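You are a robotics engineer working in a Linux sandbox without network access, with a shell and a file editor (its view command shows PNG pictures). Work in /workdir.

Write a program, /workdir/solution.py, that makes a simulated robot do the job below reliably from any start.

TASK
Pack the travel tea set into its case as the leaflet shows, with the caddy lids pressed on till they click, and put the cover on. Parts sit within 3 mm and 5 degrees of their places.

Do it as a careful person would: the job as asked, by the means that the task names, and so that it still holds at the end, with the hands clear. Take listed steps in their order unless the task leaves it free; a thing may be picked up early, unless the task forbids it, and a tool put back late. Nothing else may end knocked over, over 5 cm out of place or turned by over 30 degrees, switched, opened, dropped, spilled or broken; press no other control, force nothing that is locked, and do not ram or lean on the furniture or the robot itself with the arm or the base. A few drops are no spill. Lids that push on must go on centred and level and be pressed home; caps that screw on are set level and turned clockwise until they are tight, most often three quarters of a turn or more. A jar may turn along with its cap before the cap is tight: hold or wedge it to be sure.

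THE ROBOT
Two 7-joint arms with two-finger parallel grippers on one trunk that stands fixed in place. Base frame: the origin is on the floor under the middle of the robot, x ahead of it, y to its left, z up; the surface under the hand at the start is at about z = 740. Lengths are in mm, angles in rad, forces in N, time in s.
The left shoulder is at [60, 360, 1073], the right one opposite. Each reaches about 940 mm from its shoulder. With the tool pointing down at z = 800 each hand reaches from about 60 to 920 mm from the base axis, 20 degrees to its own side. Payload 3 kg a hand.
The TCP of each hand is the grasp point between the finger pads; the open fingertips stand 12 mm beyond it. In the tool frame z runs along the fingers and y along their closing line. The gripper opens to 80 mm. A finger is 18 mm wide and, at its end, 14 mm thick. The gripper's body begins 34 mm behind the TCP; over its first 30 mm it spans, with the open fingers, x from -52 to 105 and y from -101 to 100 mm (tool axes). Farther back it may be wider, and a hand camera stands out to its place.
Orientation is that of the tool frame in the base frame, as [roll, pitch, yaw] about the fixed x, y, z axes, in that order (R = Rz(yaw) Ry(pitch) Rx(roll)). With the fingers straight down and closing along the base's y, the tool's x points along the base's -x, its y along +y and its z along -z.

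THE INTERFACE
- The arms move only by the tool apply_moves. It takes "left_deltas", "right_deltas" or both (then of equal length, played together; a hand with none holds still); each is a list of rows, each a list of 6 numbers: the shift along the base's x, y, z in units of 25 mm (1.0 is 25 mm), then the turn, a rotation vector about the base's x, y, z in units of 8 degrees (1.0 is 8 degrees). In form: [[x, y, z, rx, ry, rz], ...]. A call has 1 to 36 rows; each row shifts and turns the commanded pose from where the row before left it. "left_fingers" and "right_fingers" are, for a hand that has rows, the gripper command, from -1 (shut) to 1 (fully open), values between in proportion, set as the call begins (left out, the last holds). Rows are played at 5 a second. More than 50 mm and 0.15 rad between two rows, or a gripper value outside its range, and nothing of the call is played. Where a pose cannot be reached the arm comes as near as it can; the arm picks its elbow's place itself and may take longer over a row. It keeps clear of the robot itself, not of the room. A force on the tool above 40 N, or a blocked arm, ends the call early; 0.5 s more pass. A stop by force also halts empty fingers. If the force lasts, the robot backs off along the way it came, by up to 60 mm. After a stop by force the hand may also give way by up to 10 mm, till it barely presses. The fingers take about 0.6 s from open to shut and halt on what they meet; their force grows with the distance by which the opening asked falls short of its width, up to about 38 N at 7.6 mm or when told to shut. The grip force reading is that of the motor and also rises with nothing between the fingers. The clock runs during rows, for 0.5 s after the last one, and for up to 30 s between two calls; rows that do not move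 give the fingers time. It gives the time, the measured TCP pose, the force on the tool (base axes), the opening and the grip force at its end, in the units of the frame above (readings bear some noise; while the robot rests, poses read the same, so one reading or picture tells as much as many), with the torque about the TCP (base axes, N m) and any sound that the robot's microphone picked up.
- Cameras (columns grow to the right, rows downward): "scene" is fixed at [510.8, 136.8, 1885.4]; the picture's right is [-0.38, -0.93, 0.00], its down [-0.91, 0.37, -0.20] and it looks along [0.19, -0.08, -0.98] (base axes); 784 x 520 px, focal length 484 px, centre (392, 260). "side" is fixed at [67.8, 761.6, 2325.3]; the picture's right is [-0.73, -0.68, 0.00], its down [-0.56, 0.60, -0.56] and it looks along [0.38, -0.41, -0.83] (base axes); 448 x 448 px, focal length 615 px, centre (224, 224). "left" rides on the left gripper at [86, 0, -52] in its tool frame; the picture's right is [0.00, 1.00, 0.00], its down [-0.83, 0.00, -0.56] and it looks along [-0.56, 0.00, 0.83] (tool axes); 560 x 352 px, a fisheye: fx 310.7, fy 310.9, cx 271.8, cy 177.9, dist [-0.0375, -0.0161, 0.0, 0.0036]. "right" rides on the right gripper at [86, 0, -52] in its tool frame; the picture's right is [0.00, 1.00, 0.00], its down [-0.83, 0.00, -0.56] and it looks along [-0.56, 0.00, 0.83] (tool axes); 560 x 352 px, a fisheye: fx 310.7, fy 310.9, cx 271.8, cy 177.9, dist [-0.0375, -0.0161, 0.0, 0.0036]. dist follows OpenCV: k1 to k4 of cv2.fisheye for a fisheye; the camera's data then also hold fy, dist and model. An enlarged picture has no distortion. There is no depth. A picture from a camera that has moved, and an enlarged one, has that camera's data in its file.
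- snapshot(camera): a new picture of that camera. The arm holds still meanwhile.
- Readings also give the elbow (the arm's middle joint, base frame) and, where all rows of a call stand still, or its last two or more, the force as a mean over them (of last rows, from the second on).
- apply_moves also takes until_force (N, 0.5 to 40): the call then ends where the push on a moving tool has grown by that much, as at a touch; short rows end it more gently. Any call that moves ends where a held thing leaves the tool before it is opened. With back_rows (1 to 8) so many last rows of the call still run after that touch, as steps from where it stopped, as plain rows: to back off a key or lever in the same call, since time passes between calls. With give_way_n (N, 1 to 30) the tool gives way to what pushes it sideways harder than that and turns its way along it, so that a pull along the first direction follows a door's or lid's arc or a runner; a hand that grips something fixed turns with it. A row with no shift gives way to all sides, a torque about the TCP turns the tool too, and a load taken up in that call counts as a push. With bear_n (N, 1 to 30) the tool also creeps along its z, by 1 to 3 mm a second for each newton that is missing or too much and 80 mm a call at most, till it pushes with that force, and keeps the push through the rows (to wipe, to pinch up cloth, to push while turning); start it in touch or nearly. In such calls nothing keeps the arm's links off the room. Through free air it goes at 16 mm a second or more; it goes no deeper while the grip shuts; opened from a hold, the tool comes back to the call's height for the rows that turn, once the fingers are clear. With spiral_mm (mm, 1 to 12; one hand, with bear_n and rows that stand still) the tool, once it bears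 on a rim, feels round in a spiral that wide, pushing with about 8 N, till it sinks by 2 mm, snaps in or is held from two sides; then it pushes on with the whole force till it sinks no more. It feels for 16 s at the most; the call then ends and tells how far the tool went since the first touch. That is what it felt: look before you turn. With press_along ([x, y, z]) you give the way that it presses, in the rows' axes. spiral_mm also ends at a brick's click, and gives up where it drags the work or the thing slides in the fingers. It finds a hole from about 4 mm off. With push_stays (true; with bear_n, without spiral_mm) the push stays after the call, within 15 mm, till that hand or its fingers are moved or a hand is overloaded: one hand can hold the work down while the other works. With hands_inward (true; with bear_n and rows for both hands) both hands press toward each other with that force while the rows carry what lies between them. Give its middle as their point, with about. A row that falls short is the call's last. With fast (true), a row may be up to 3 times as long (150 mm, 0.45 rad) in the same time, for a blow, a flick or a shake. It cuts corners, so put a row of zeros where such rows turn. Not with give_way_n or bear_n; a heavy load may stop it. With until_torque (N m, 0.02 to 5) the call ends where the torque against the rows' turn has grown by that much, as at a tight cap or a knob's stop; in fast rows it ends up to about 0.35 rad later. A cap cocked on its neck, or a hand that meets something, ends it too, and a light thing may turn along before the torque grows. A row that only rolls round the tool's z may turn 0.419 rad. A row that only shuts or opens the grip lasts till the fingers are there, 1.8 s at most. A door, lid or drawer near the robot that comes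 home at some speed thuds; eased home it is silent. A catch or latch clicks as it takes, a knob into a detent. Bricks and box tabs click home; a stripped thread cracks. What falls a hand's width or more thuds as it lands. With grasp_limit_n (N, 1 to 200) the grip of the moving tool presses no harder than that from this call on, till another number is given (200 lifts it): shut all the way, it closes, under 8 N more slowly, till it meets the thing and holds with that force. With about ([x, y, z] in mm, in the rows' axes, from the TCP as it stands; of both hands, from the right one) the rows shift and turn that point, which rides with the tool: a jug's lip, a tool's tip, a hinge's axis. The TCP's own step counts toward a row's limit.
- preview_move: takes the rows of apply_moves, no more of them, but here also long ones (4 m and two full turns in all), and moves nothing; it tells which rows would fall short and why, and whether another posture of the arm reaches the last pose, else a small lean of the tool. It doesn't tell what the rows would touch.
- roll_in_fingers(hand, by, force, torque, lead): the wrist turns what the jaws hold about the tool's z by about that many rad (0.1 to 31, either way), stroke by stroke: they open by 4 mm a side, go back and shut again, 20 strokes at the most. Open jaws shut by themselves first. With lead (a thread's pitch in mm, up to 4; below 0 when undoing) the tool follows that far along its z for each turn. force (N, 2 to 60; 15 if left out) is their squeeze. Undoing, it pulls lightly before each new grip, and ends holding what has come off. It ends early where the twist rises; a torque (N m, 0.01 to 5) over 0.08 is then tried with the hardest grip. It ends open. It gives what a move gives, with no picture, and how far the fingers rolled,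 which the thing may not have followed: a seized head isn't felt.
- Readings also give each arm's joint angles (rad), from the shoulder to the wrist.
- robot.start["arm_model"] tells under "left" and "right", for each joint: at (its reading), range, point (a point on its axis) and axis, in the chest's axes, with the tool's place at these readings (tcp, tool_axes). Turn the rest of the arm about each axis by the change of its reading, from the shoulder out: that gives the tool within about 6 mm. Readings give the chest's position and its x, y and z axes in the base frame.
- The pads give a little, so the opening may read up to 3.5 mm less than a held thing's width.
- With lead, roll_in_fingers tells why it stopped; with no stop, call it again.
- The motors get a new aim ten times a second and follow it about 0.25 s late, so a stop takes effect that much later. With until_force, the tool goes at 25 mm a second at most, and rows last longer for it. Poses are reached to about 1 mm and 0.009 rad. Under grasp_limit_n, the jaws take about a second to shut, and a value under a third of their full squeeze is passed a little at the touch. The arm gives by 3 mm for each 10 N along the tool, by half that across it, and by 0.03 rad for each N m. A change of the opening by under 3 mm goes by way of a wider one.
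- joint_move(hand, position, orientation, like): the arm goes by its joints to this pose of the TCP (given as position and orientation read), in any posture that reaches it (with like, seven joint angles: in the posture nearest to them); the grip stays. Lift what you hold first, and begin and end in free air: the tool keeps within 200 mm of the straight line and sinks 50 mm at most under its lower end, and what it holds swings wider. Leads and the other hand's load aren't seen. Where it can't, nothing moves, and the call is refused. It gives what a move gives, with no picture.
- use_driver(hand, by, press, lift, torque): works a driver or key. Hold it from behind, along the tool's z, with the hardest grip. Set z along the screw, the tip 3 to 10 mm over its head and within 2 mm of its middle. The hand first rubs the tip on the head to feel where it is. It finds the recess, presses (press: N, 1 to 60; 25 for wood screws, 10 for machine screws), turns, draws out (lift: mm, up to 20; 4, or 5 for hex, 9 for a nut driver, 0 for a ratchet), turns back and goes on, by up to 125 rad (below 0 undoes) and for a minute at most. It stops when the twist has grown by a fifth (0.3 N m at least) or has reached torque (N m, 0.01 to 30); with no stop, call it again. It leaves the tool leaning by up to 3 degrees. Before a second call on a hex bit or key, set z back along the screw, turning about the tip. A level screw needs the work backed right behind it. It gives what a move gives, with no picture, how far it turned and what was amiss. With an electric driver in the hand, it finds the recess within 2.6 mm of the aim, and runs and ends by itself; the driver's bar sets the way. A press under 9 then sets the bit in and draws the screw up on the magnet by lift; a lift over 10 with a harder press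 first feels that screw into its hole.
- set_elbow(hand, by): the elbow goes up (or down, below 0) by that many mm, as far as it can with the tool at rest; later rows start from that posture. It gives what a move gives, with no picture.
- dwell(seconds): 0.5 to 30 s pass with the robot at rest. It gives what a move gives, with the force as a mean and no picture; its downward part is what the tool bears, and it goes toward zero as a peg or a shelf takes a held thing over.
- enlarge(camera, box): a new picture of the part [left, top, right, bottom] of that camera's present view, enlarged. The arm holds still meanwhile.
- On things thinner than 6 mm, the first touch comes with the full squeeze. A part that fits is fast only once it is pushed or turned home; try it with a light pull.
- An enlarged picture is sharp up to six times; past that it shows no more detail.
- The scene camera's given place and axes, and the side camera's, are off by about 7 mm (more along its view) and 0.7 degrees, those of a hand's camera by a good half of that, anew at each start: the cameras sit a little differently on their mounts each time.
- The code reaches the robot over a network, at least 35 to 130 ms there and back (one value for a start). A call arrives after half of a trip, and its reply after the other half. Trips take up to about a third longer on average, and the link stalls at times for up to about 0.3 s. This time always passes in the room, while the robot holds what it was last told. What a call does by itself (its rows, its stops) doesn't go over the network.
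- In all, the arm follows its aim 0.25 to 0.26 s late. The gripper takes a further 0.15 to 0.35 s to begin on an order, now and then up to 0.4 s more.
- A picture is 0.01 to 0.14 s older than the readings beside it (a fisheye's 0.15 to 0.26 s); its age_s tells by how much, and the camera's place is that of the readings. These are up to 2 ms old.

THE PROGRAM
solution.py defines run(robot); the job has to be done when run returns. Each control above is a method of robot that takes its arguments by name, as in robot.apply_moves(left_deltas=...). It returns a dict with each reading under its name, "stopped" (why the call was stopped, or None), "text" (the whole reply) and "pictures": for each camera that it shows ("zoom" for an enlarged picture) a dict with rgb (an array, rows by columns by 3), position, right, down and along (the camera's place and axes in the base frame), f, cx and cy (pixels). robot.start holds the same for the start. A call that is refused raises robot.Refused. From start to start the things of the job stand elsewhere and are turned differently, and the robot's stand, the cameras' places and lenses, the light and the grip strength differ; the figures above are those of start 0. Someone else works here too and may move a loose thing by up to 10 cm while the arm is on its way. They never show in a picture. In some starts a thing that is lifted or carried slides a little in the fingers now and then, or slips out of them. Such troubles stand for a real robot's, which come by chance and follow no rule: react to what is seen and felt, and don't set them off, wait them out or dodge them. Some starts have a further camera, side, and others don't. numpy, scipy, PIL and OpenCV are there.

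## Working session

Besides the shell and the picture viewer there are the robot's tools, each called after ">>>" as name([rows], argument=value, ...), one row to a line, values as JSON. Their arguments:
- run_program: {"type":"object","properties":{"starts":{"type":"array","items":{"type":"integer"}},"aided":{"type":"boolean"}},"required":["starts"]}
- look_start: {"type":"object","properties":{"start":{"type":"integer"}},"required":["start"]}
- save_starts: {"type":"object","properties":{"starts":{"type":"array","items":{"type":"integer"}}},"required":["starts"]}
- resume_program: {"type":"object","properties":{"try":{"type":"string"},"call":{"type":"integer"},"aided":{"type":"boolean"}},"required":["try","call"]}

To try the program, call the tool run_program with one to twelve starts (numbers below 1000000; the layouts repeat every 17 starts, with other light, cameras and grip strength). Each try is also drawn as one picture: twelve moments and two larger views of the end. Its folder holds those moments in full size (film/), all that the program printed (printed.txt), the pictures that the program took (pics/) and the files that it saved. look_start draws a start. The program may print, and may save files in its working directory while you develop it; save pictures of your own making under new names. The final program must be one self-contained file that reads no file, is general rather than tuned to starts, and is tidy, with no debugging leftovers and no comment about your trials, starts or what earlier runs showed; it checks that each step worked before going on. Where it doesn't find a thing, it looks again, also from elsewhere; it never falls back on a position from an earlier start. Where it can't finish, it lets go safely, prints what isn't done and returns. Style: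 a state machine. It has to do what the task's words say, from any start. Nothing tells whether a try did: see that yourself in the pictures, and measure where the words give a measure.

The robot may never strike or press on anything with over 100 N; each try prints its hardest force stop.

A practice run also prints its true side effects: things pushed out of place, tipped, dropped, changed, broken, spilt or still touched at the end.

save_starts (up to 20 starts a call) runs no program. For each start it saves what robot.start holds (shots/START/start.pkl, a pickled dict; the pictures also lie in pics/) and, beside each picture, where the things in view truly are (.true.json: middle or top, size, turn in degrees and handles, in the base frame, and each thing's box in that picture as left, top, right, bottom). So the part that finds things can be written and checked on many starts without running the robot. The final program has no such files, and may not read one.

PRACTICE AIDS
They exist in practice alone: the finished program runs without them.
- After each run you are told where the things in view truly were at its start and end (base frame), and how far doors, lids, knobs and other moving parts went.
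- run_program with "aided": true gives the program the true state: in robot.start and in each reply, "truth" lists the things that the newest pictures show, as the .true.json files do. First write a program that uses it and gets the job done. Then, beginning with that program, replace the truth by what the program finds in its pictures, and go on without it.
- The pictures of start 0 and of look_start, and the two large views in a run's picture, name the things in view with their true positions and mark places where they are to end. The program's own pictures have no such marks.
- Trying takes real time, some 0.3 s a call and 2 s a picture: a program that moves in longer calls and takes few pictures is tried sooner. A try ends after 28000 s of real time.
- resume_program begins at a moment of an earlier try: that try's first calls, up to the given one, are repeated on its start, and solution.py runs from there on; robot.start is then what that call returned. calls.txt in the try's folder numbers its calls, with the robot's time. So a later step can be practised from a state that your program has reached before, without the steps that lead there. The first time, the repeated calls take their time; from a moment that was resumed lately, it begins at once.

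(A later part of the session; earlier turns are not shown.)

View /workdir/tmp/a.png

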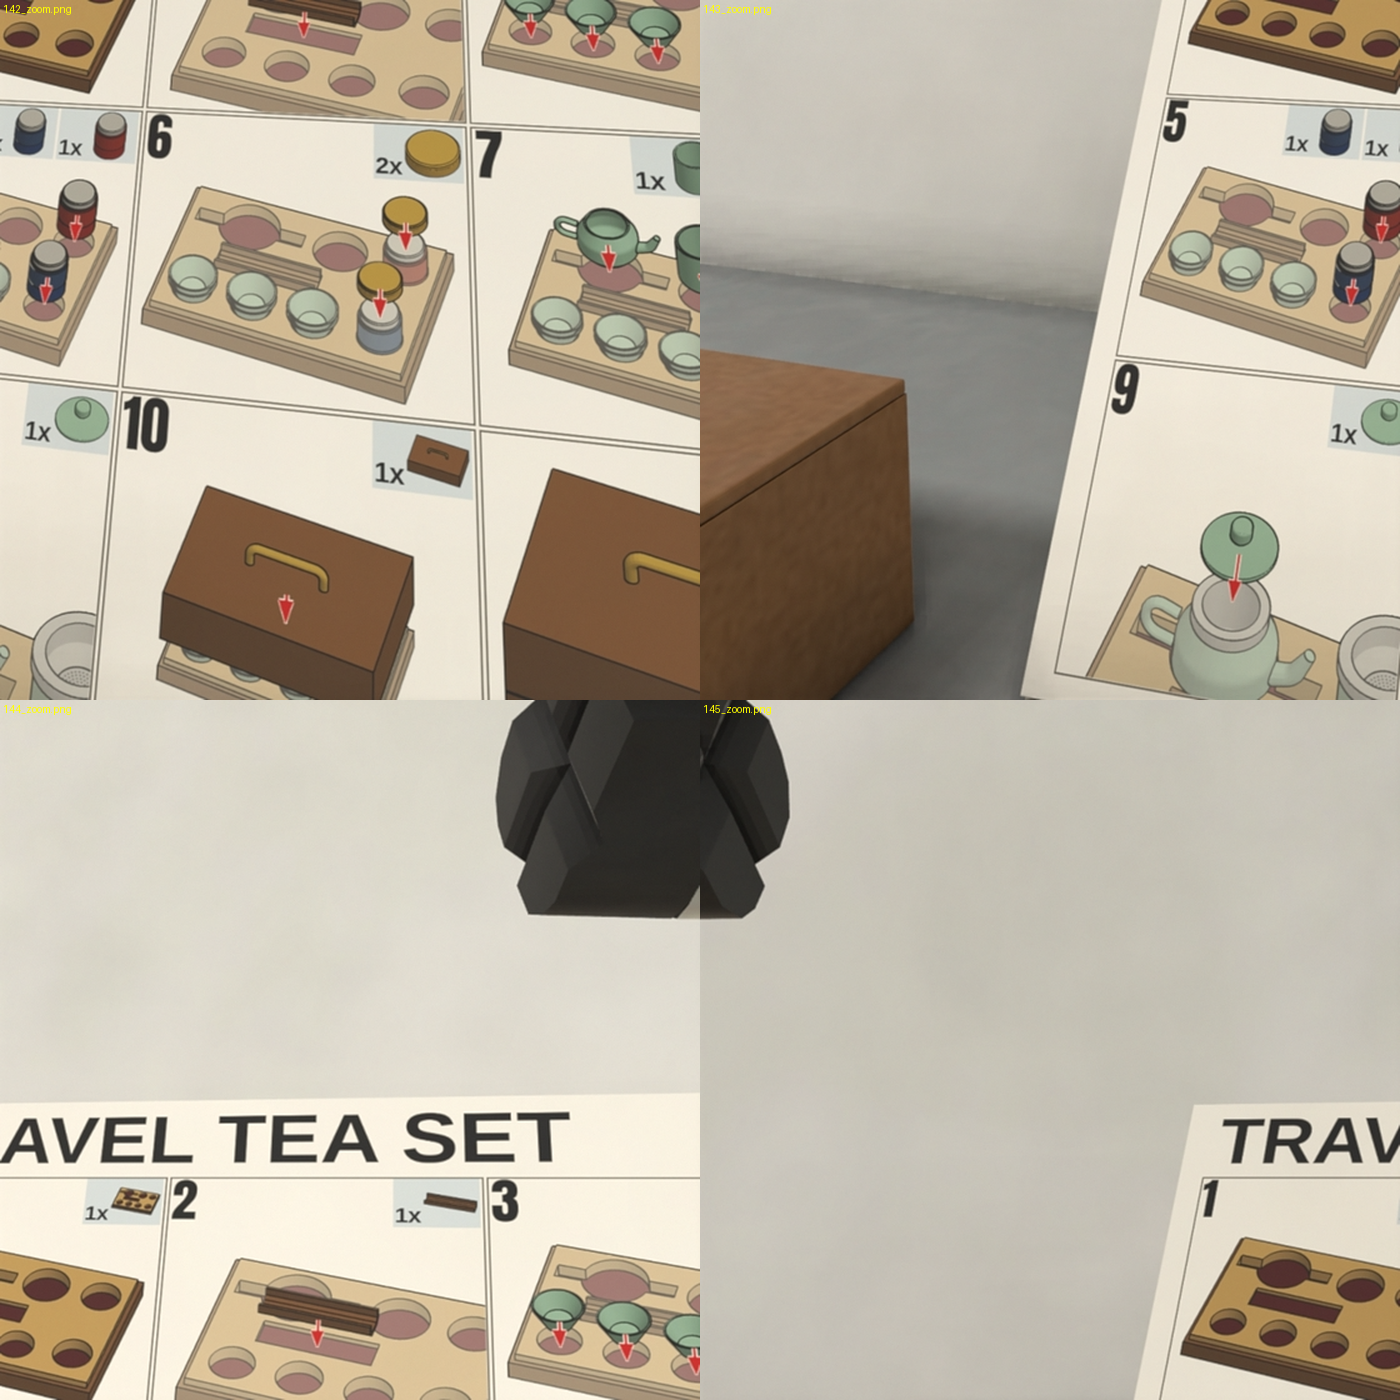

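```bash
cd /workdir; ls; wc -l src/*.py dev/*.py; cat mk.sh; ls runs
```

```text
__pycache__
dev
mk.sh
pics
runs
shots
solution.py
src
start0
tmp
   410 src/a_shapes.py
   212 src/b_vision.py
   140 src/c_search.py
   197 src/d_robot.py
   114 src/e_plan.py
   347 src/f_job.py
    40 dev/calib0.py
    15 dev/calib1.py
    27 dev/calib2.py
     7 dev/chk_posture.py
    14 dev/col.py
    26 dev/drv1.py
    22 dev/drv2.py
    22 dev/fk0.py
    24 dev/fv.py
    13 dev/mont.py
     8 dev/p1.py
    46 dev/probe_lib.py
    29 dev/rect.py
    26 dev/rect2.py
     6 dev/t1.py
    28 dev/t2.py
    16 dev/t3.py
    39 dev/tune.py
    29 dev/vis0.py
    57 dev/wrap.py
  1914 total
#!/bin/bash
cd /workdir; cat src/*.py ${1:+dev/$1.py} ${2:+dev/$2.py} > solution.py; python -m py_compile solution.py && wc -l solution.py
002_start1
003_start1
004_start1
005_start0
005_start1
005_start2
005_start3
005_start4
005_start5
005_start6
005_start7
005_start8
006_start1
007_start1
008_start1
009_start0
009_start1
009_start2
010_start2
010_start6
```

```bash
cd /workdir; cat src/a_shapes.py
```

```text
"""Packs the travel tea set into its case in the leaflet's order and puts the cover on.

Lengths are in mm and angles in rad. A pose is a 4 x 4 matrix in the base frame.
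Every thing has a 3-D model that is fitted to the edges in the pictures.
"""
from dataclasses import dataclass, field
from enum import Enum, auto
from functools import cached_property
from itertools import islice

import cv2
import numpy as np
from scipy.optimize import least_squares, linear_sum_assignment
from scipy.spatial.transform import Rotation

DEG = np.pi / 180
UP = np.array([0.0, 0.0, 1.0])


# ---------------------------------------------------------------- poses

def rot(vector):
    return Rotation.from_rotvec(vector).as_matrix()


def rotvec(matrix):
    return Rotation.from_matrix(matrix).as_rotvec()


def make_pose(position=(0, 0, 0), matrix=np.eye(3)):
    pose = np.eye(4)
    pose[:3, :3], pose[:3, 3] = matrix, position
    return pose


def upright(x, y, z, yaw=0.0):
    return make_pose((x, y, z), rot(UP * yaw))


def shifted(pose, shift):
    return make_pose(pose[:3, 3] + shift, pose[:3, :3])


def nudged(pose, step):
    """The pose shifted by step[:3] and turned about its own origin by step[3:] (base axes)."""
    return make_pose(pose[:3, 3] + step[:3], rot(step[3:]) @ pose[:3, :3])


def difference(pose, origin):
    """The step that nudges origin onto pose."""
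    return np.r_[pose[:3, 3] - origin[:3, 3], rotvec(pose[:3, :3] @ origin[:3, :3].T)]


def inverse(pose):
    return np.linalg.inv(pose)


def carry(pose, points):
    return points @ pose[:3, :3].T + pose[:3, 3]


def norm(vectors):
    return np.linalg.norm(vectors, axis=-1)


def unit(vectors):
    return vectors / (norm(vectors)[..., None] + 1e-12)


def wrap(angle, period=2 * np.pi):
    return (angle + period / 2) % period - period / 2


def yaw_of(pose):
    return np.arctan2(pose[1, 0] - pose[0, 1], pose[0, 0] + pose[1, 1])


def lean_of(pose):
    return np.arccos(np.clip(pose[2, 2], -1, 1))


def heading(angle):
    return np.stack([np.cos(angle), np.sin(angle), np.zeros_like(angle)], -1)


def along(corners, spacing):
    """Evenly spread points on a polyline, with their tangents."""
    corners = np.asarray(corners, float)
    points, tangents = [], []
    for a, b in zip(corners[:-1], corners[1:]):
        count = max(1, round(norm(b - a) / spacing))
        points.append(a + (np.arange(count)[:, None] + 0.5) / count * (b - a))
        tangents.append(np.tile(unit(b - a), (count, 1)))
    return np.vstack(points), np.vstack(tangents)


def joined(pairs):
    return tuple(np.vstack(column) for column in zip(*pairs))


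def circle(x, y, z, radius, spacing):
    angle = np.linspace(0, 2 * np.pi, max(12, round(2 * np.pi * radius / spacing)), endpoint=False)
    return radius * heading(angle) + (x, y, z), heading(angle + np.pi / 2)


def rectangle(x0, x1, y0, y1, z, spacing):
    return along([(x0, y0, z), (x1, y0, z), (x1, y1, z), (x0, y1, z), (x0, y0, z)], spacing)


# ---------------------------------------------------------------- solids
# A solid gives its signed distance, points on its skin, and the edges seen from an eye point.

class Section:
    """A polygon with a table of its signed distances."""
    CELL, MARGIN = 0.25, 6.0

    def __init__(self, corners):
        self.corners = np.array(corners, float)
        self.low = self.corners.min(0) - self.MARGIN
        self.high = self.corners.max(0) + self.MARGIN
        columns, rows = np.rint((self.high - self.low) / self.CELL).astype(int) + 1
        mask = np.zeros((rows, columns), np.uint8)
        cv2.fillPoly(mask, [np.rint((self.corners - self.low) / self.CELL).astype(np.int32)], 1)
        outside, inside = (cv2.distanceTransform(m, cv2.DIST_L2, 5) for m in (1 - mask, mask))
        self.table = (outside - np.maximum(inside - 1, 0)) * self.CELL

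    def distance(self, a, b):
        ca, cb = np.clip(a, self.low[0], self.high[0]), np.clip(b, self.low[1], self.high[1])
        rows = np.rint((cb - self.low[1]) / self.CELL).astype(int)
        columns = np.rint((ca - self.low[0]) / self.CELL).astype(int)
        return self.table[rows, columns] + np.maximum(abs(a - ca), abs(b - cb))


class Lathe:
    """A profile of (radius, height) turned about z; it starts and ends on the axis, from below."""

    def __init__(self, profile, creases):
        self.profile, self.creases = np.array(profile, float), creases
        self.section = Section(np.vstack([self.profile, self.profile[::-1] * (-1, 1)]))
        self.normals = unit(np.diff(self.profile, axis=0))[:, ::-1] * (1, -1)

    def distance(self, points):
        return self.section.distance(np.hypot(points[..., 0], points[..., 1]), points[..., 2])

    def skin(self, spacing):
        rings = np.vstack([along(self.profile, spacing)[0], self.profile[1:-1]])
        return np.vstack([circle(0, 0, z, r, spacing)[0] for r, z in rings])

    def edges(self, eye):
        found = []
        for i, (r, z) in enumerate(self.profile[1:-1], 1):
            points, tangents = circle(0, 0, z, r, 2.5)
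            sight = eye - points
            outward = (sight[:, :2] * points[:, :2]).sum(1) / r
            below, above = (nr * outward + nz * sight[:, 2] > 0 for nr, nz in self.normals[i - 1:i + 1])
            keep = (below != above) | (below & (i in self.creases))
            found.append((points[keep], tangents[keep]))
        for (r0, z0), (r1, z1), (nr, nz) in zip(self.profile, self.profile[1:], self.normals):
            cosine = (nr * r0 + nz * (z0 - eye[2])) / (nr * np.hypot(eye[0], eye[1]) + 1e-9)
            if abs(cosine) < 1 and abs(z1 - z0) > 2.5:
                for angle in np.arctan2(eye[1], eye[0]) + np.arccos(cosine) * np.array([-1, 1]):
                    found.append(along([r0 * heading(angle) + UP * z0, r1 * heading(angle) + UP * z1], 2.5))
        return joined(found)


class LippedLathe(Lathe):
    """A lathe whose rim is drawn out to a pouring lip toward +x."""

    def _drawn_out(self, points, sign=1):
        angle = np.arctan2(points[..., 1], points[..., 0])
        share = np.clip(1 + (points[..., 2] - self.profile[:, 1].max()) / 18, 0, 1)
        return points + sign * (4.3 * share * np.exp(-(angle / 0.19) ** 2))[..., None] * heading(angle)

    def distance(self, points):
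        return super().distance(self._drawn_out(points, -1))

    def skin(self, spacing):
        return self._drawn_out(super().skin(spacing))

    def edges(self, eye):
        points, tangents = super().edges(eye)
        return self._drawn_out(points), unit(self._drawn_out(points + 0.1 * tangents) - self._drawn_out(points))


class Tube:
    """A round bar along knots of (x, z, radius) in the plane y = 0."""

    def __init__(self, knots):
        self.knots = np.array([(x, 0, z, r) for x, z, r in knots], float)

    def distance(self, points):
        nearest = np.inf
        for a, b in zip(self.knots, self.knots[1:]):
            run = b[:3] - a[:3]
            share = np.clip((points - a[:3]) @ run / (run @ run), 0, 1)
            gap = norm(points - a[:3] - share[..., None] * run) - a[3] - share * (b[3] - a[3])
            nearest = np.minimum(nearest, gap)
        return nearest

    def skin(self, spacing):
        spine, tangents = along(self.knots, spacing)
        across = np.cross(unit(tangents[:, :3]), (0, 1, 0))
        angles = np.arange(0, 2 * np.pi, min(spacing / self.knots[:, 3].max(), 1.0))
        return np.vstack([spine[:, :3] + spine[:, 3:] * (np.cos(a) * across + (0, np.sin(a), 0)) for a in angles])

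    def edges(self, eye):
        spine, tangents = along(self.knots, 2.0)
        middle, radius, tangents = spine[:, :3], spine[:, 3:], unit(tangents[:, :3])
        side = np.cross(tangents, unit(eye - middle))
        keep = norm(side) > 0.4
        return joined([((middle + sign * radius * unit(side))[keep], tangents[keep]) for sign in (-1, 1)])


class Bar:
    """A section of (y, z) drawn out along x."""

    def __init__(self, corners, half_length, creases):
        self.section, self.half = Section(corners), half_length
        self.ring = np.array(corners + corners[:1], float)
        lines = [along([(-half_length, *corners[i]), (half_length, *corners[i])], 5.0) for i in creases]
        ends = [along(np.c_[np.full(len(self.ring), x), self.ring], 2.0) for x in (-half_length, half_length)]
        self.lines = joined(lines + ends)

    def distance(self, points):
        return np.maximum(self.section.distance(points[..., 1], points[..., 2]), abs(points[..., 0]) - self.half)

    def skin(self, spacing):
        ring = np.vstack([along(self.ring, spacing)[0], self.ring])
        places = np.linspace(-self.half, self.half, round(2 * self.half / spacing) + 1)
        return np.vstack([np.c_[np.full(len(ring), x), ring] for x in places])

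    def edges(self, eye):
        return self.lines


class Block:
    """A box between two corners, with the edges that are to be looked for."""

    def __init__(self, low, high, lines=(np.empty((0, 3)), np.empty((0, 3)))):
        self.low, self.high, self.lines = np.minimum(low, high), np.maximum(low, high), lines

    def distance(self, points):
        return np.maximum(self.low - points, points - self.high).max(-1)

    def skin(self, spacing):
        ticks = [np.linspace(a, b, int(np.ceil((b - a) / spacing)) + 1) for a, b in zip(self.low, self.high)]
        faces = [[t[[0, -1]] if i == k else t for i, t in enumerate(ticks)] for k in range(3)]
        return np.vstack([np.stack(np.meshgrid(*face), -1).reshape(-1, 3) for face in faces])

    def edges(self, eye):
        return self.lines


# ---------------------------------------------------------------- the tea set

CASE_TOP, CASE_RIM, POCKET_FLOOR, SLOT_FLOOR = 36.0, 26.0, 18.0, 29.0
POCKETS = {"cup 1": (-98, -56, 22), "cup 2": (-32, -56, 22), "cup 3": (34, -56, 22),
           "blue": (103, -50, 23), "red": (103, 50, 23), "pitcher": (34, 50, 28), "teapot": (-66, 50, 33)}
SCOOP_SLOT, TEAPOT_SLOT = (-86, 26, -20, 10), (-126, -6, 41, 59)


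def depth_in_pockets(points):
    """How far points of the case's frame lie inside the outline of a pocket (below 0: outside all)."""
    x, y = points[..., 0], points[..., 1]
    depths = [r - np.hypot(x - px, y - py) for px, py, r in POCKETS.values()]
    depths += [np.minimum.reduce([x - x0, x1 - x, y - y0, y1 - y]) for x0, x1, y0, y1 in (SCOOP_SLOT, TEAPOT_SLOT)]
    return np.max(depths, 0)


class Insert(Block):
    """The case's cork insert with its pockets."""

    def __init__(self):
        outlines = [circle(x, y, CASE_TOP, r, 5.0) for x, y, r in POCKETS.values()]
        outlines += [rectangle(*box, CASE_TOP, 5.0) for box in (SCOOP_SLOT, TEAPOT_SLOT, (-135, 135, -90, 90))]
        points, tangents = joined(outlines)
        keep = depth_in_pockets(points) < 0.1
        super().__init__((-135, -90, POCKET_FLOOR), (135, 90, CASE_TOP), (points[keep], tangents[keep]))

    def distance(self, points):
        return np.maximum(super().distance(points), depth_in_pockets(points))

    def skin(self, spacing):
        points = super().skin(spacing)
        return points[depth_in_pockets(points) < 0]


@dataclass(eq=False)
class Kind:
    """A sort of thing. Its frame stands in the middle of its foot, z up."""
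    name: str
    colour: str
    solids: list
    period: float = 0.0     # the turn about z after which it looks the same; 0 for a round thing
    rims: tuple = ()        # (radius, height) of the circles that it shows from above
    width: float = 0.0      # between the pads
    grips: tuple = ()       # (height of the fingertips, offset of the pads from its axis, cost)
    spread: float = 5.0     # by how much the fingers open to leave it
    across: bool = False    # the pads must close along its y
    squeeze: float = 20.0

    def distance(self, points):
        return np.min([solid.distance(points) for solid in self.solids], 0)

    def edges(self, eye):
        return joined([solid.edges(eye) for solid in self.solids])

    @cached_property
    def fine_skin(self):
        return np.vstack([solid.skin(1.3) for solid in self.solids])

    @cached_property
    def skin(self):
        spacing = 4.0 if self.radius < 100 else 12.0
        return np.vstack([solid.skin(spacing) for solid in self.solids])

    @cached_property
    def radius(self):
        return max(norm(solid.skin(6.0)[:, :2]).max() for solid in self.solids)

    @cached_property
    def height(self):
        return max(solid.skin(6.0)[:, 2].max() for solid in self.solids)


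def caddy(colour):
    body = Lathe([(0, 0), (21, 0), (22, 1), (22, 50), (20, 50), (20, 57.5), (18.5, 59), (0, 59)], (3, 4))
    return Kind(colour + " caddy", colour, [body], rims=((20, 57.5),), width=44,
                grips=((30, 0, 0), (37, 0, 1)))


CASE = Kind("case", "cork", [Insert(), Block((-141, -96, 0), (141, 96, POCKET_FLOOR))]
            + [Block((x, -96, 0), (x * 141 / 135, 96, CASE_RIM)) for x in (-135, 135)]
            + [Block((-141, y, 0), (141, y * 96 / 90, CASE_RIM)) for y in (-90, 90)], 2 * np.pi)
COVER = Kind("cover", "wood", [
    Block((-141, -96, 0), (141, 96, 82), joined(
        [rectangle(-141, 141, -96, 96, z, 7.0) for z in (0, 82)]
        + [along([(x, y, 0), (x, y, 82)], 7.0) for x in (-141, 141) for y in (-96, 96)])),
    Tube([(-50, 82, 6), (-50, 98, 6), (-46.5, 106.5, 6), (-38, 110, 6),
          (38, 110, 6), (46.5, 106.5, 6), (50, 98, 6), (50, 82, 6)])],
    np.pi, width=12, grips=((101, 0, 0),), spread=20.0, across=True, squeeze=200.0)
SCOOP = Kind("scoop", "wood", [
    Bar([(-9.5, 0), (9.5, 0), (14, 6.5), (14, 18), (11, 18), (11, 8), (8, 4), (-8, 4), (-11, 8), (-11, 18),
         (-14, 18), (-14, 6.5)], 55, (2, 3, 4, 9, 10, 11))],
    np.pi, width=28, across=True,
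    grips=((11, 0, 0), (12.5, 0, 1), (11, 12, 0.5), (11, 24, 1.2), (11, 34, 2.2), (11, 44, 4)))
CUP = Kind("cup", "green", [
    Lathe([(0, 0), (13.5, 0), (26.5, 31.5), (24.3, 31.5), (14, 8.5), (0, 8.5)], (2, 3, 4))],
    rims=((26.5, 31.5),), width=53, grips=((23, 0, 0), (25, 0, 1)))
BLUE_CADDY, RED_CADDY = caddy("blue"), caddy("red")
CADDY_LID = Kind("caddy lid", "gold", [
    Lathe([(0, 9.5), (20.3, 9.5), (20.3, 0), (23, 0), (23, 14), (21.5, 16), (0, 16)], ())],
    rims=((23, 14),), width=46, grips=((2.5, 0, 0), (4, 0, 1)), squeeze=30.0)
PITCHER = Kind("pitcher", "green", [
    LippedLathe([(0, 0), (24, 0), (27, 3), (27, 57.5), (24.5, 57.5), (24.5, 4), (0, 4)], (3, 4, 5))],
    2 * np.pi, rims=((27, 57.5), (24.5, 57.5)), width=54, grips=((30, 0, 0), (38, 0, 1)))
TEAPOT = Kind("teapot", "green", [
    Lathe([(0, 0), (22, 0), (32, 13), (32, 33), (24, 50), (21.7, 50), (29.5, 33), (29.5, 14), (21, 3), (0, 3)],
          (4, 5)),
    Tube([(-30, 37.5, 3.4), (-44, 39, 3.4), (-51, 37, 3.4), (-54.5, 31, 3.4), (-54, 23, 3.4), (-49, 16.5, 3.4),
          (-32, 15, 3.4)]),
    Tube([(32, 22, 6), (41, 25, 5.5), (46.5, 30, 5), (52.5, 44.5, 3.5)])],
    2 * np.pi, rims=((21.7, 50),), width=64, squeeze=30.0,
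    grips=((22.5, 0, 0), (25, 0, 1), (22.5, 5, 1.5), (11, 0, 0), (11, 6, 1), (11, 12, 3), (11, 17, 5), (11, 21, 7)))
STRAINER = Kind("strainer", "steel", [
    Lathe([(0, 0), (14.5, 0), (23, 13), (23, 18), (28.8, 18), (28.8, 27.5), (21, 27.5), (21, 14), (13.5, 2), (0, 2)],
          (4, 5, 6))],
    rims=((28.8, 27.5), (21, 27.5)), width=57.6, grips=((16, 0, 0), (19.5, 0, 1)))
INFUSER = Kind("infuser", "steel", [
    Lathe([(0, 0), (17.5, 0), (20, 3), (20, 33), (24.2, 33), (24.2, 43), (18, 43), (18, 2), (0, 2)], (4, 5, 6))],
    rims=((24.2, 43), (18, 43)), width=48.4, grips=((34.5, 0, 0), (36, 0, 1)))
TEAPOT_LID = Kind("teapot lid", "green", [
    Lathe([(0, 0), (15, 0), (16.5, 2), (16.5, 5.5), (24.5, 5.5), (24.5, 8.3), (6, 14.5), (7.3, 16.5), (7.3, 24.5),
           (6, 26), (0, 26)], (5,))],
    rims=((24.5, 7),), width=14.6, grips=((16.5, 0, 0), (18, 0, 1)))


@dataclass(eq=False)
class Thing:
    kind: Kind
    pose: np.ndarray
    match: float = 0.0      # the share of its edges that the last fit found
    edges_seen: int = 0     # how many points of its edges that fit had in view

    @property
    def position(self):
        return self.pose[:3, 3]

    @property
    def middle(self):
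        return carry(self.pose, UP * self.kind.height / 2)

    def distance(self, points):
        return self.kind.distance(carry(inverse(self.pose), points))

    def skin(self):
        return carry(self.pose, self.kind.skin)


def fingers(opening):
    """Both fingers in the tool frame, each as a pad and two steps of its shank."""
    half = opening / 2
    steps = ((9, 0, 14.5, 12, -6), (10, 0, 21, -6, -14), (11, 0, 26.5, -14, -34))
    return [Block((-x, side * (half + inner), z0), (x, side * (half + outer), z1))
            for side in (-1, 1) for x, inner, outer, z0, z1 in steps]


HAND_BODY = [Block((-19, -103, -34), (19, 103, -60)), Block((-26, -103, -60), (26, 103, -105)),
             Block((-52, -17, -43), (-27, 17, -86)), Block((26, -16, -70), (76, 16, -100)),
             Block((74, -16, -46), (109, 16, -85)), Block((-48, -48, -105), (48, 48, -200))]
```

```bash
cd /workdir; cat src/b_vision.py
```

```text
# ---------------------------------------------------------------- pictures

def sample(image, pixels):
    """Bilinear values of an image at an array of pixels."""
    flat = pixels.reshape(-1, 2).astype(np.float32)
    grid = np.pad(flat, ((0, -len(flat) % 1000 or 1000), (0, 0))).reshape(-1, 1000, 2)
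    values = cv2.remap(image, grid, None, cv2.INTER_LINEAR, borderMode=cv2.BORDER_REPLICATE)
    return values.reshape(-1, *image.shape[2:])[:len(flat)].reshape(*pixels.shape[:-1], *image.shape[2:])


class Lens:
    """A camera's place and projection, with the correction (shift, turn) of its mount."""

    def __init__(self, data, mount):
        self.data = data
        u, _, vt = np.linalg.svd(np.array([data["right"], data["down"], data["along"]]))
        self.given_axes = u @ vt
        self.centre = np.array([data["cx"], data["cy"]]) - 0.5
        self.size = np.array(data["rgb"].shape[1::-1])
        self.remount(mount)

    def remount(self, mount):
        self.axes = rot(mount[3:]) @ self.given_axes
        self.eye = self.data["position"] + mount[:3] @ self.given_axes

    def project(self, points):
        local = (points - self.eye) @ self.axes.T
        if self.data.get("model") != "fisheye":
            return self.centre + self.data["f"] * local[..., :2] / np.maximum(local[..., 2:], 1.0)
        angle = np.arctan2(norm(local[..., :2]), local[..., 2])
        bent = angle * (1 + sum(k * angle ** (2 * i + 2) for i, k in enumerate(self.data["dist"])))
        return self.centre + unit(local[..., :2]) * bent[..., None] * (self.data["f"], self.data["fy"])

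    def pixels_per_mm(self, point):
        return self.data["f"] / max((point - self.eye) @ self.axes[2], 20.0)

    def covers(self, pixels, border=3):
        return ((pixels > border) & (pixels < self.size - 1 - border)).all(-1)


class View(Lens):
    """An undistorted picture. blockers are things of the robot that hide parts of it."""
    FAINT = 7.0     # an edge of this many grey levels counts half

    def __init__(self, data, mount, blockers=()):
        super().__init__(data, mount)
        self.blockers, self.image, self.levels = list(blockers), data["rgb"].astype(np.float32), {}

    @cached_property
    def smooth(self):
        return cv2.GaussianBlur(self.image, (0, 0), 0.7)

    def edge_field(self, blur):
        blur = max(0.8, round(blur * 2) / 2)
        if blur not in self.levels:
            self.levels[blur] = edge_field(self.image, blur)
        return self.levels[blur]

    def on_plane(self, pixels, z):
        rays = np.concatenate([(pixels - self.centre) / self.data["f"], np.ones_like(pixels[..., :1])], -1) @ self.axes
        return self.eye + rays * ((z - self.eye[2]) / np.minimum(rays[..., 2:], -1e-3))

    def visible(self, points, owner, others):
        """Which points of the owner lie in the picture with nothing in front of them."""
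        seen = self.covers(self.project(points))
        sight = unit(self.eye - points)
        for thing in [owner, *others, *self.blockers]:
            size = np.hypot(thing.kind.radius, thing.kind.height / 2) + 2
            ahead = ((thing.middle - points) * sight).sum(1)
            near = seen & (ahead > -size) & (norm(thing.middle - points - ahead[:, None] * sight) < size)
            if near.any():
                steps = np.maximum(ahead[near, None] + np.linspace(-size, size, 48), 1.0)
                steps = np.minimum(steps, norm(self.eye - points[near])[:, None])
                depth = thing.distance(points[near, None] + steps[..., None] * sight[near, None]).min(1)
                seen[near] = depth > (-0.3 if thing is owner else 0.7)
        return seen

    def outline(self, thing, others):
        """The thing's visible edges: points in its own frame, their pixels and their normals."""
        points, tangents = thing.kind.edges(carry(inverse(thing.pose), self.eye))
        keep = self.visible(carry(thing.pose, points), thing, others)
        points, tangents = points[keep], tangents[keep]
        pixels = self.project(carry(thing.pose, points))
        run = unit(self.project(carry(thing.pose, points + 0.2 * tangents)) - pixels)
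        return points, pixels, run[:, ::-1] * (-1, 1)

    def nearest_edges(self, pixels, normals, reach):
        """For each pixel, the way along its normal to the best edge within reach, and that edge's contrast."""
        ticks = np.arange(-round(2 * reach) - 3, round(2 * reach) + 4) / 2
        colours = sample(self.smooth, pixels[:, None] + ticks[:, None] * normals[:, None])
        contrast = norm(colours[:, 4:] - colours[:, :-4])
        before, here, after, ticks = contrast[:, :-2], contrast[:, 1:-1], contrast[:, 2:], ticks[3:-3]
        merit = np.sqrt(here) * ((here >= before) & (here > after)) / (1 + (ticks / reach) ** 2)
        best = np.arange(len(pixels)), merit.argmax(1)
        bend = np.minimum(before[best] - 2 * here[best] + after[best], -1e-6)
        way = ticks[best[1]] + np.clip(0.25 * (before[best] - after[best]) / bend, -0.25, 0.25)
        return way, here[best] * (merit[best] > 0)


def edge_field(image, blur):
    """Per pixel, the doubled direction of the colour gradient; its length nears 1 on a clear edge."""
    smooth = cv2.GaussianBlur(image, (0, 0), blur)
    gx, gy = (cv2.Sobel(smooth, cv2.CV_32F, i, 1 - i, scale=blur / 3.2) for i in (1, 0))
    xx, yy, xy = ((a * b).sum(2) for a, b in ((gx, gx), (gy, gy), (gx, gy)))
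    return np.dstack([xx - yy, 2 * xy]) / (xx + yy + 3 * (2 * View.FAINT) ** 2)[..., None]


def doubled(normals):
    return np.stack([normals[..., 0] ** 2 - normals[..., 1] ** 2, 2 * normals[..., 0] * normals[..., 1]], -1)


# ---------------------------------------------------------------- fitting models to pictures

def slide(thing, view, others, reach, cell, axes=np.eye(3)[:2]):
    """Shifts the thing over a grid along two axes to where its edges agree best. Returns the agreement."""
    points, pixels, normals = view.outline(thing, others)
    if len(points) < 12:
        return 0.0
    world = carry(thing.pose, points)
    ticks = np.arange(-reach, reach + cell / 2, cell)
    shifts = np.stack(np.meshgrid(ticks, ticks), -1).reshape(-1, 2)
    slopes = np.stack([view.project(world + axis) - pixels for axis in axes])
    edges = view.edge_field(0.6 * cell * view.pixels_per_mm(thing.middle))
    agreement = (sample(edges, pixels + np.tensordot(shifts, slopes, 1)) * doubled(normals)).sum(2).mean(1)
    thing.pose = shifted(thing.pose, shifts[agreement.argmax()] @ axes)
    return agreement.max()


def swivel(thing, view, others, turns, reach, cell):
    """Like slide, trying each of the turns about the vertical as well."""
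    trials = [Thing(thing.kind, nudged(thing.pose, np.r_[0, 0, 0, UP * turn])) for turn in turns]
    agreements = [slide(trial, view, others, reach, cell) for trial in trials]
    thing.pose = trials[int(np.argmax(agreements))].pose
    return max(agreements)


STANDING = np.array([20, 20, 0.001, 1e-5, 1e-5, 0.3])
FREE = np.array([20, 20, 20, 0.3, 0.3, 0.3])


def fit(thing, views, others, slack=STANDING, reaches=(2.0, 1.2, 0.7, 0.5)):
    """Refines the thing's pose on the edges of the views and sets its match.

    slack is how far it may shift along and turn about the base axes for the price of one misfit edge.
    """
    pivot = make_pose(UP * thing.kind.height / 2)
    start, step = thing.pose @ pivot, np.zeros(6)
    probes = np.diag([0.1, 0.1, 0.1, 0.002, 0.002, 0.002])

    def placed(change):
        return nudged(start, change) @ inverse(pivot)

    for reach in reaches:
        rows, misses, weights = [], [], []
        for view in views:
            scale = view.pixels_per_mm(thing.middle)
            points, pixels, normals = view.outline(thing, others)
            way, contrast = view.nearest_edges(pixels, normals, max(reach * scale, 1.5))
            slopes = [((view.project(carry(placed(step + p), points)) - pixels) * normals).sum(1) / p.sum()
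                      for p in probes]
            spread = max(0.25 * reach * scale, 0.45)
            rows.append(np.stack(slopes, 1) / spread)
            misses.append(way / spread)
            weights.append(contrast ** 2 / (contrast ** 2 + View.FAINT ** 2))
        rows, misses, weights = np.vstack(rows), np.concatenate(misses), np.concatenate(weights)
        thing.edges_seen = len(misses)
        if len(misses) < 12:
            thing.match = 0.0
            return 0.0
        stiffness = np.diag(1 / np.asarray(slack, float) ** 2)
        if not thing.kind.period:
            stiffness[3:, 3:] += 1e8 * np.outer(thing.pose[:3, 2], thing.pose[:3, 2])
        change = np.zeros(6)
        for _ in range(6):
            trust = weights / (1 + (misses - rows @ change) ** 2)
            change = np.linalg.solve(rows.T * trust @ rows + stiffness, rows.T * trust @ misses - stiffness @ step)
        step += change
        thing.pose = placed(step)
    thing.match = float(np.mean(weights * (abs(misses - rows @ change) < 2)))
    return thing.match


def calibrate(views, case, others, mount, case_slack):
    """Finds the correction of one camera's mount, and refines the case's pose, from its views of the case.

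    Returns the correction and the misfit that is left, in pixels.
    """
    marks = []
    for view in views:
        seen = Thing(CASE, case.pose)
        swivel(seen, view, others, np.arange(-4.5, 4.6, 1.5) * DEG, 48, 3.0)
        if fit(seen, [view], others, FREE, (5, 3, 2, 1.2, 0.8, 0.8)) < 0.6:
            return mount, np.inf
        points, pixels, normals = view.outline(seen, others)
        way, contrast = view.nearest_edges(pixels, normals, 1.5)
        good = (contrast > 2 * View.FAINT) & (abs(way) < 1)
        marks.append((view, points[good], (pixels + way[:, None] * normals)[good], normals[good]))
    slack = np.r_[5, 5, 5, np.full(3, 0.5 * DEG), case_slack]

    def misses(x):
        pose, found = nudged(case.pose, x[6:] * slack[6:]), []
        for view, points, pixels, normals in marks:
            view.remount(x[:6] * slack[:6])
            found.append(((view.project(carry(pose, points)) - pixels) * normals).sum(1))
        return np.concatenate([*found, x * 0.7])

    best = least_squares(misses, np.zeros(12))
    left = misses(best.x)[:-12]
    case.pose = nudged(case.pose, best.x[6:] * slack[6:])
    return best.x[:6] * slack[:6], float(np.sqrt(np.mean(left ** 2)))
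```

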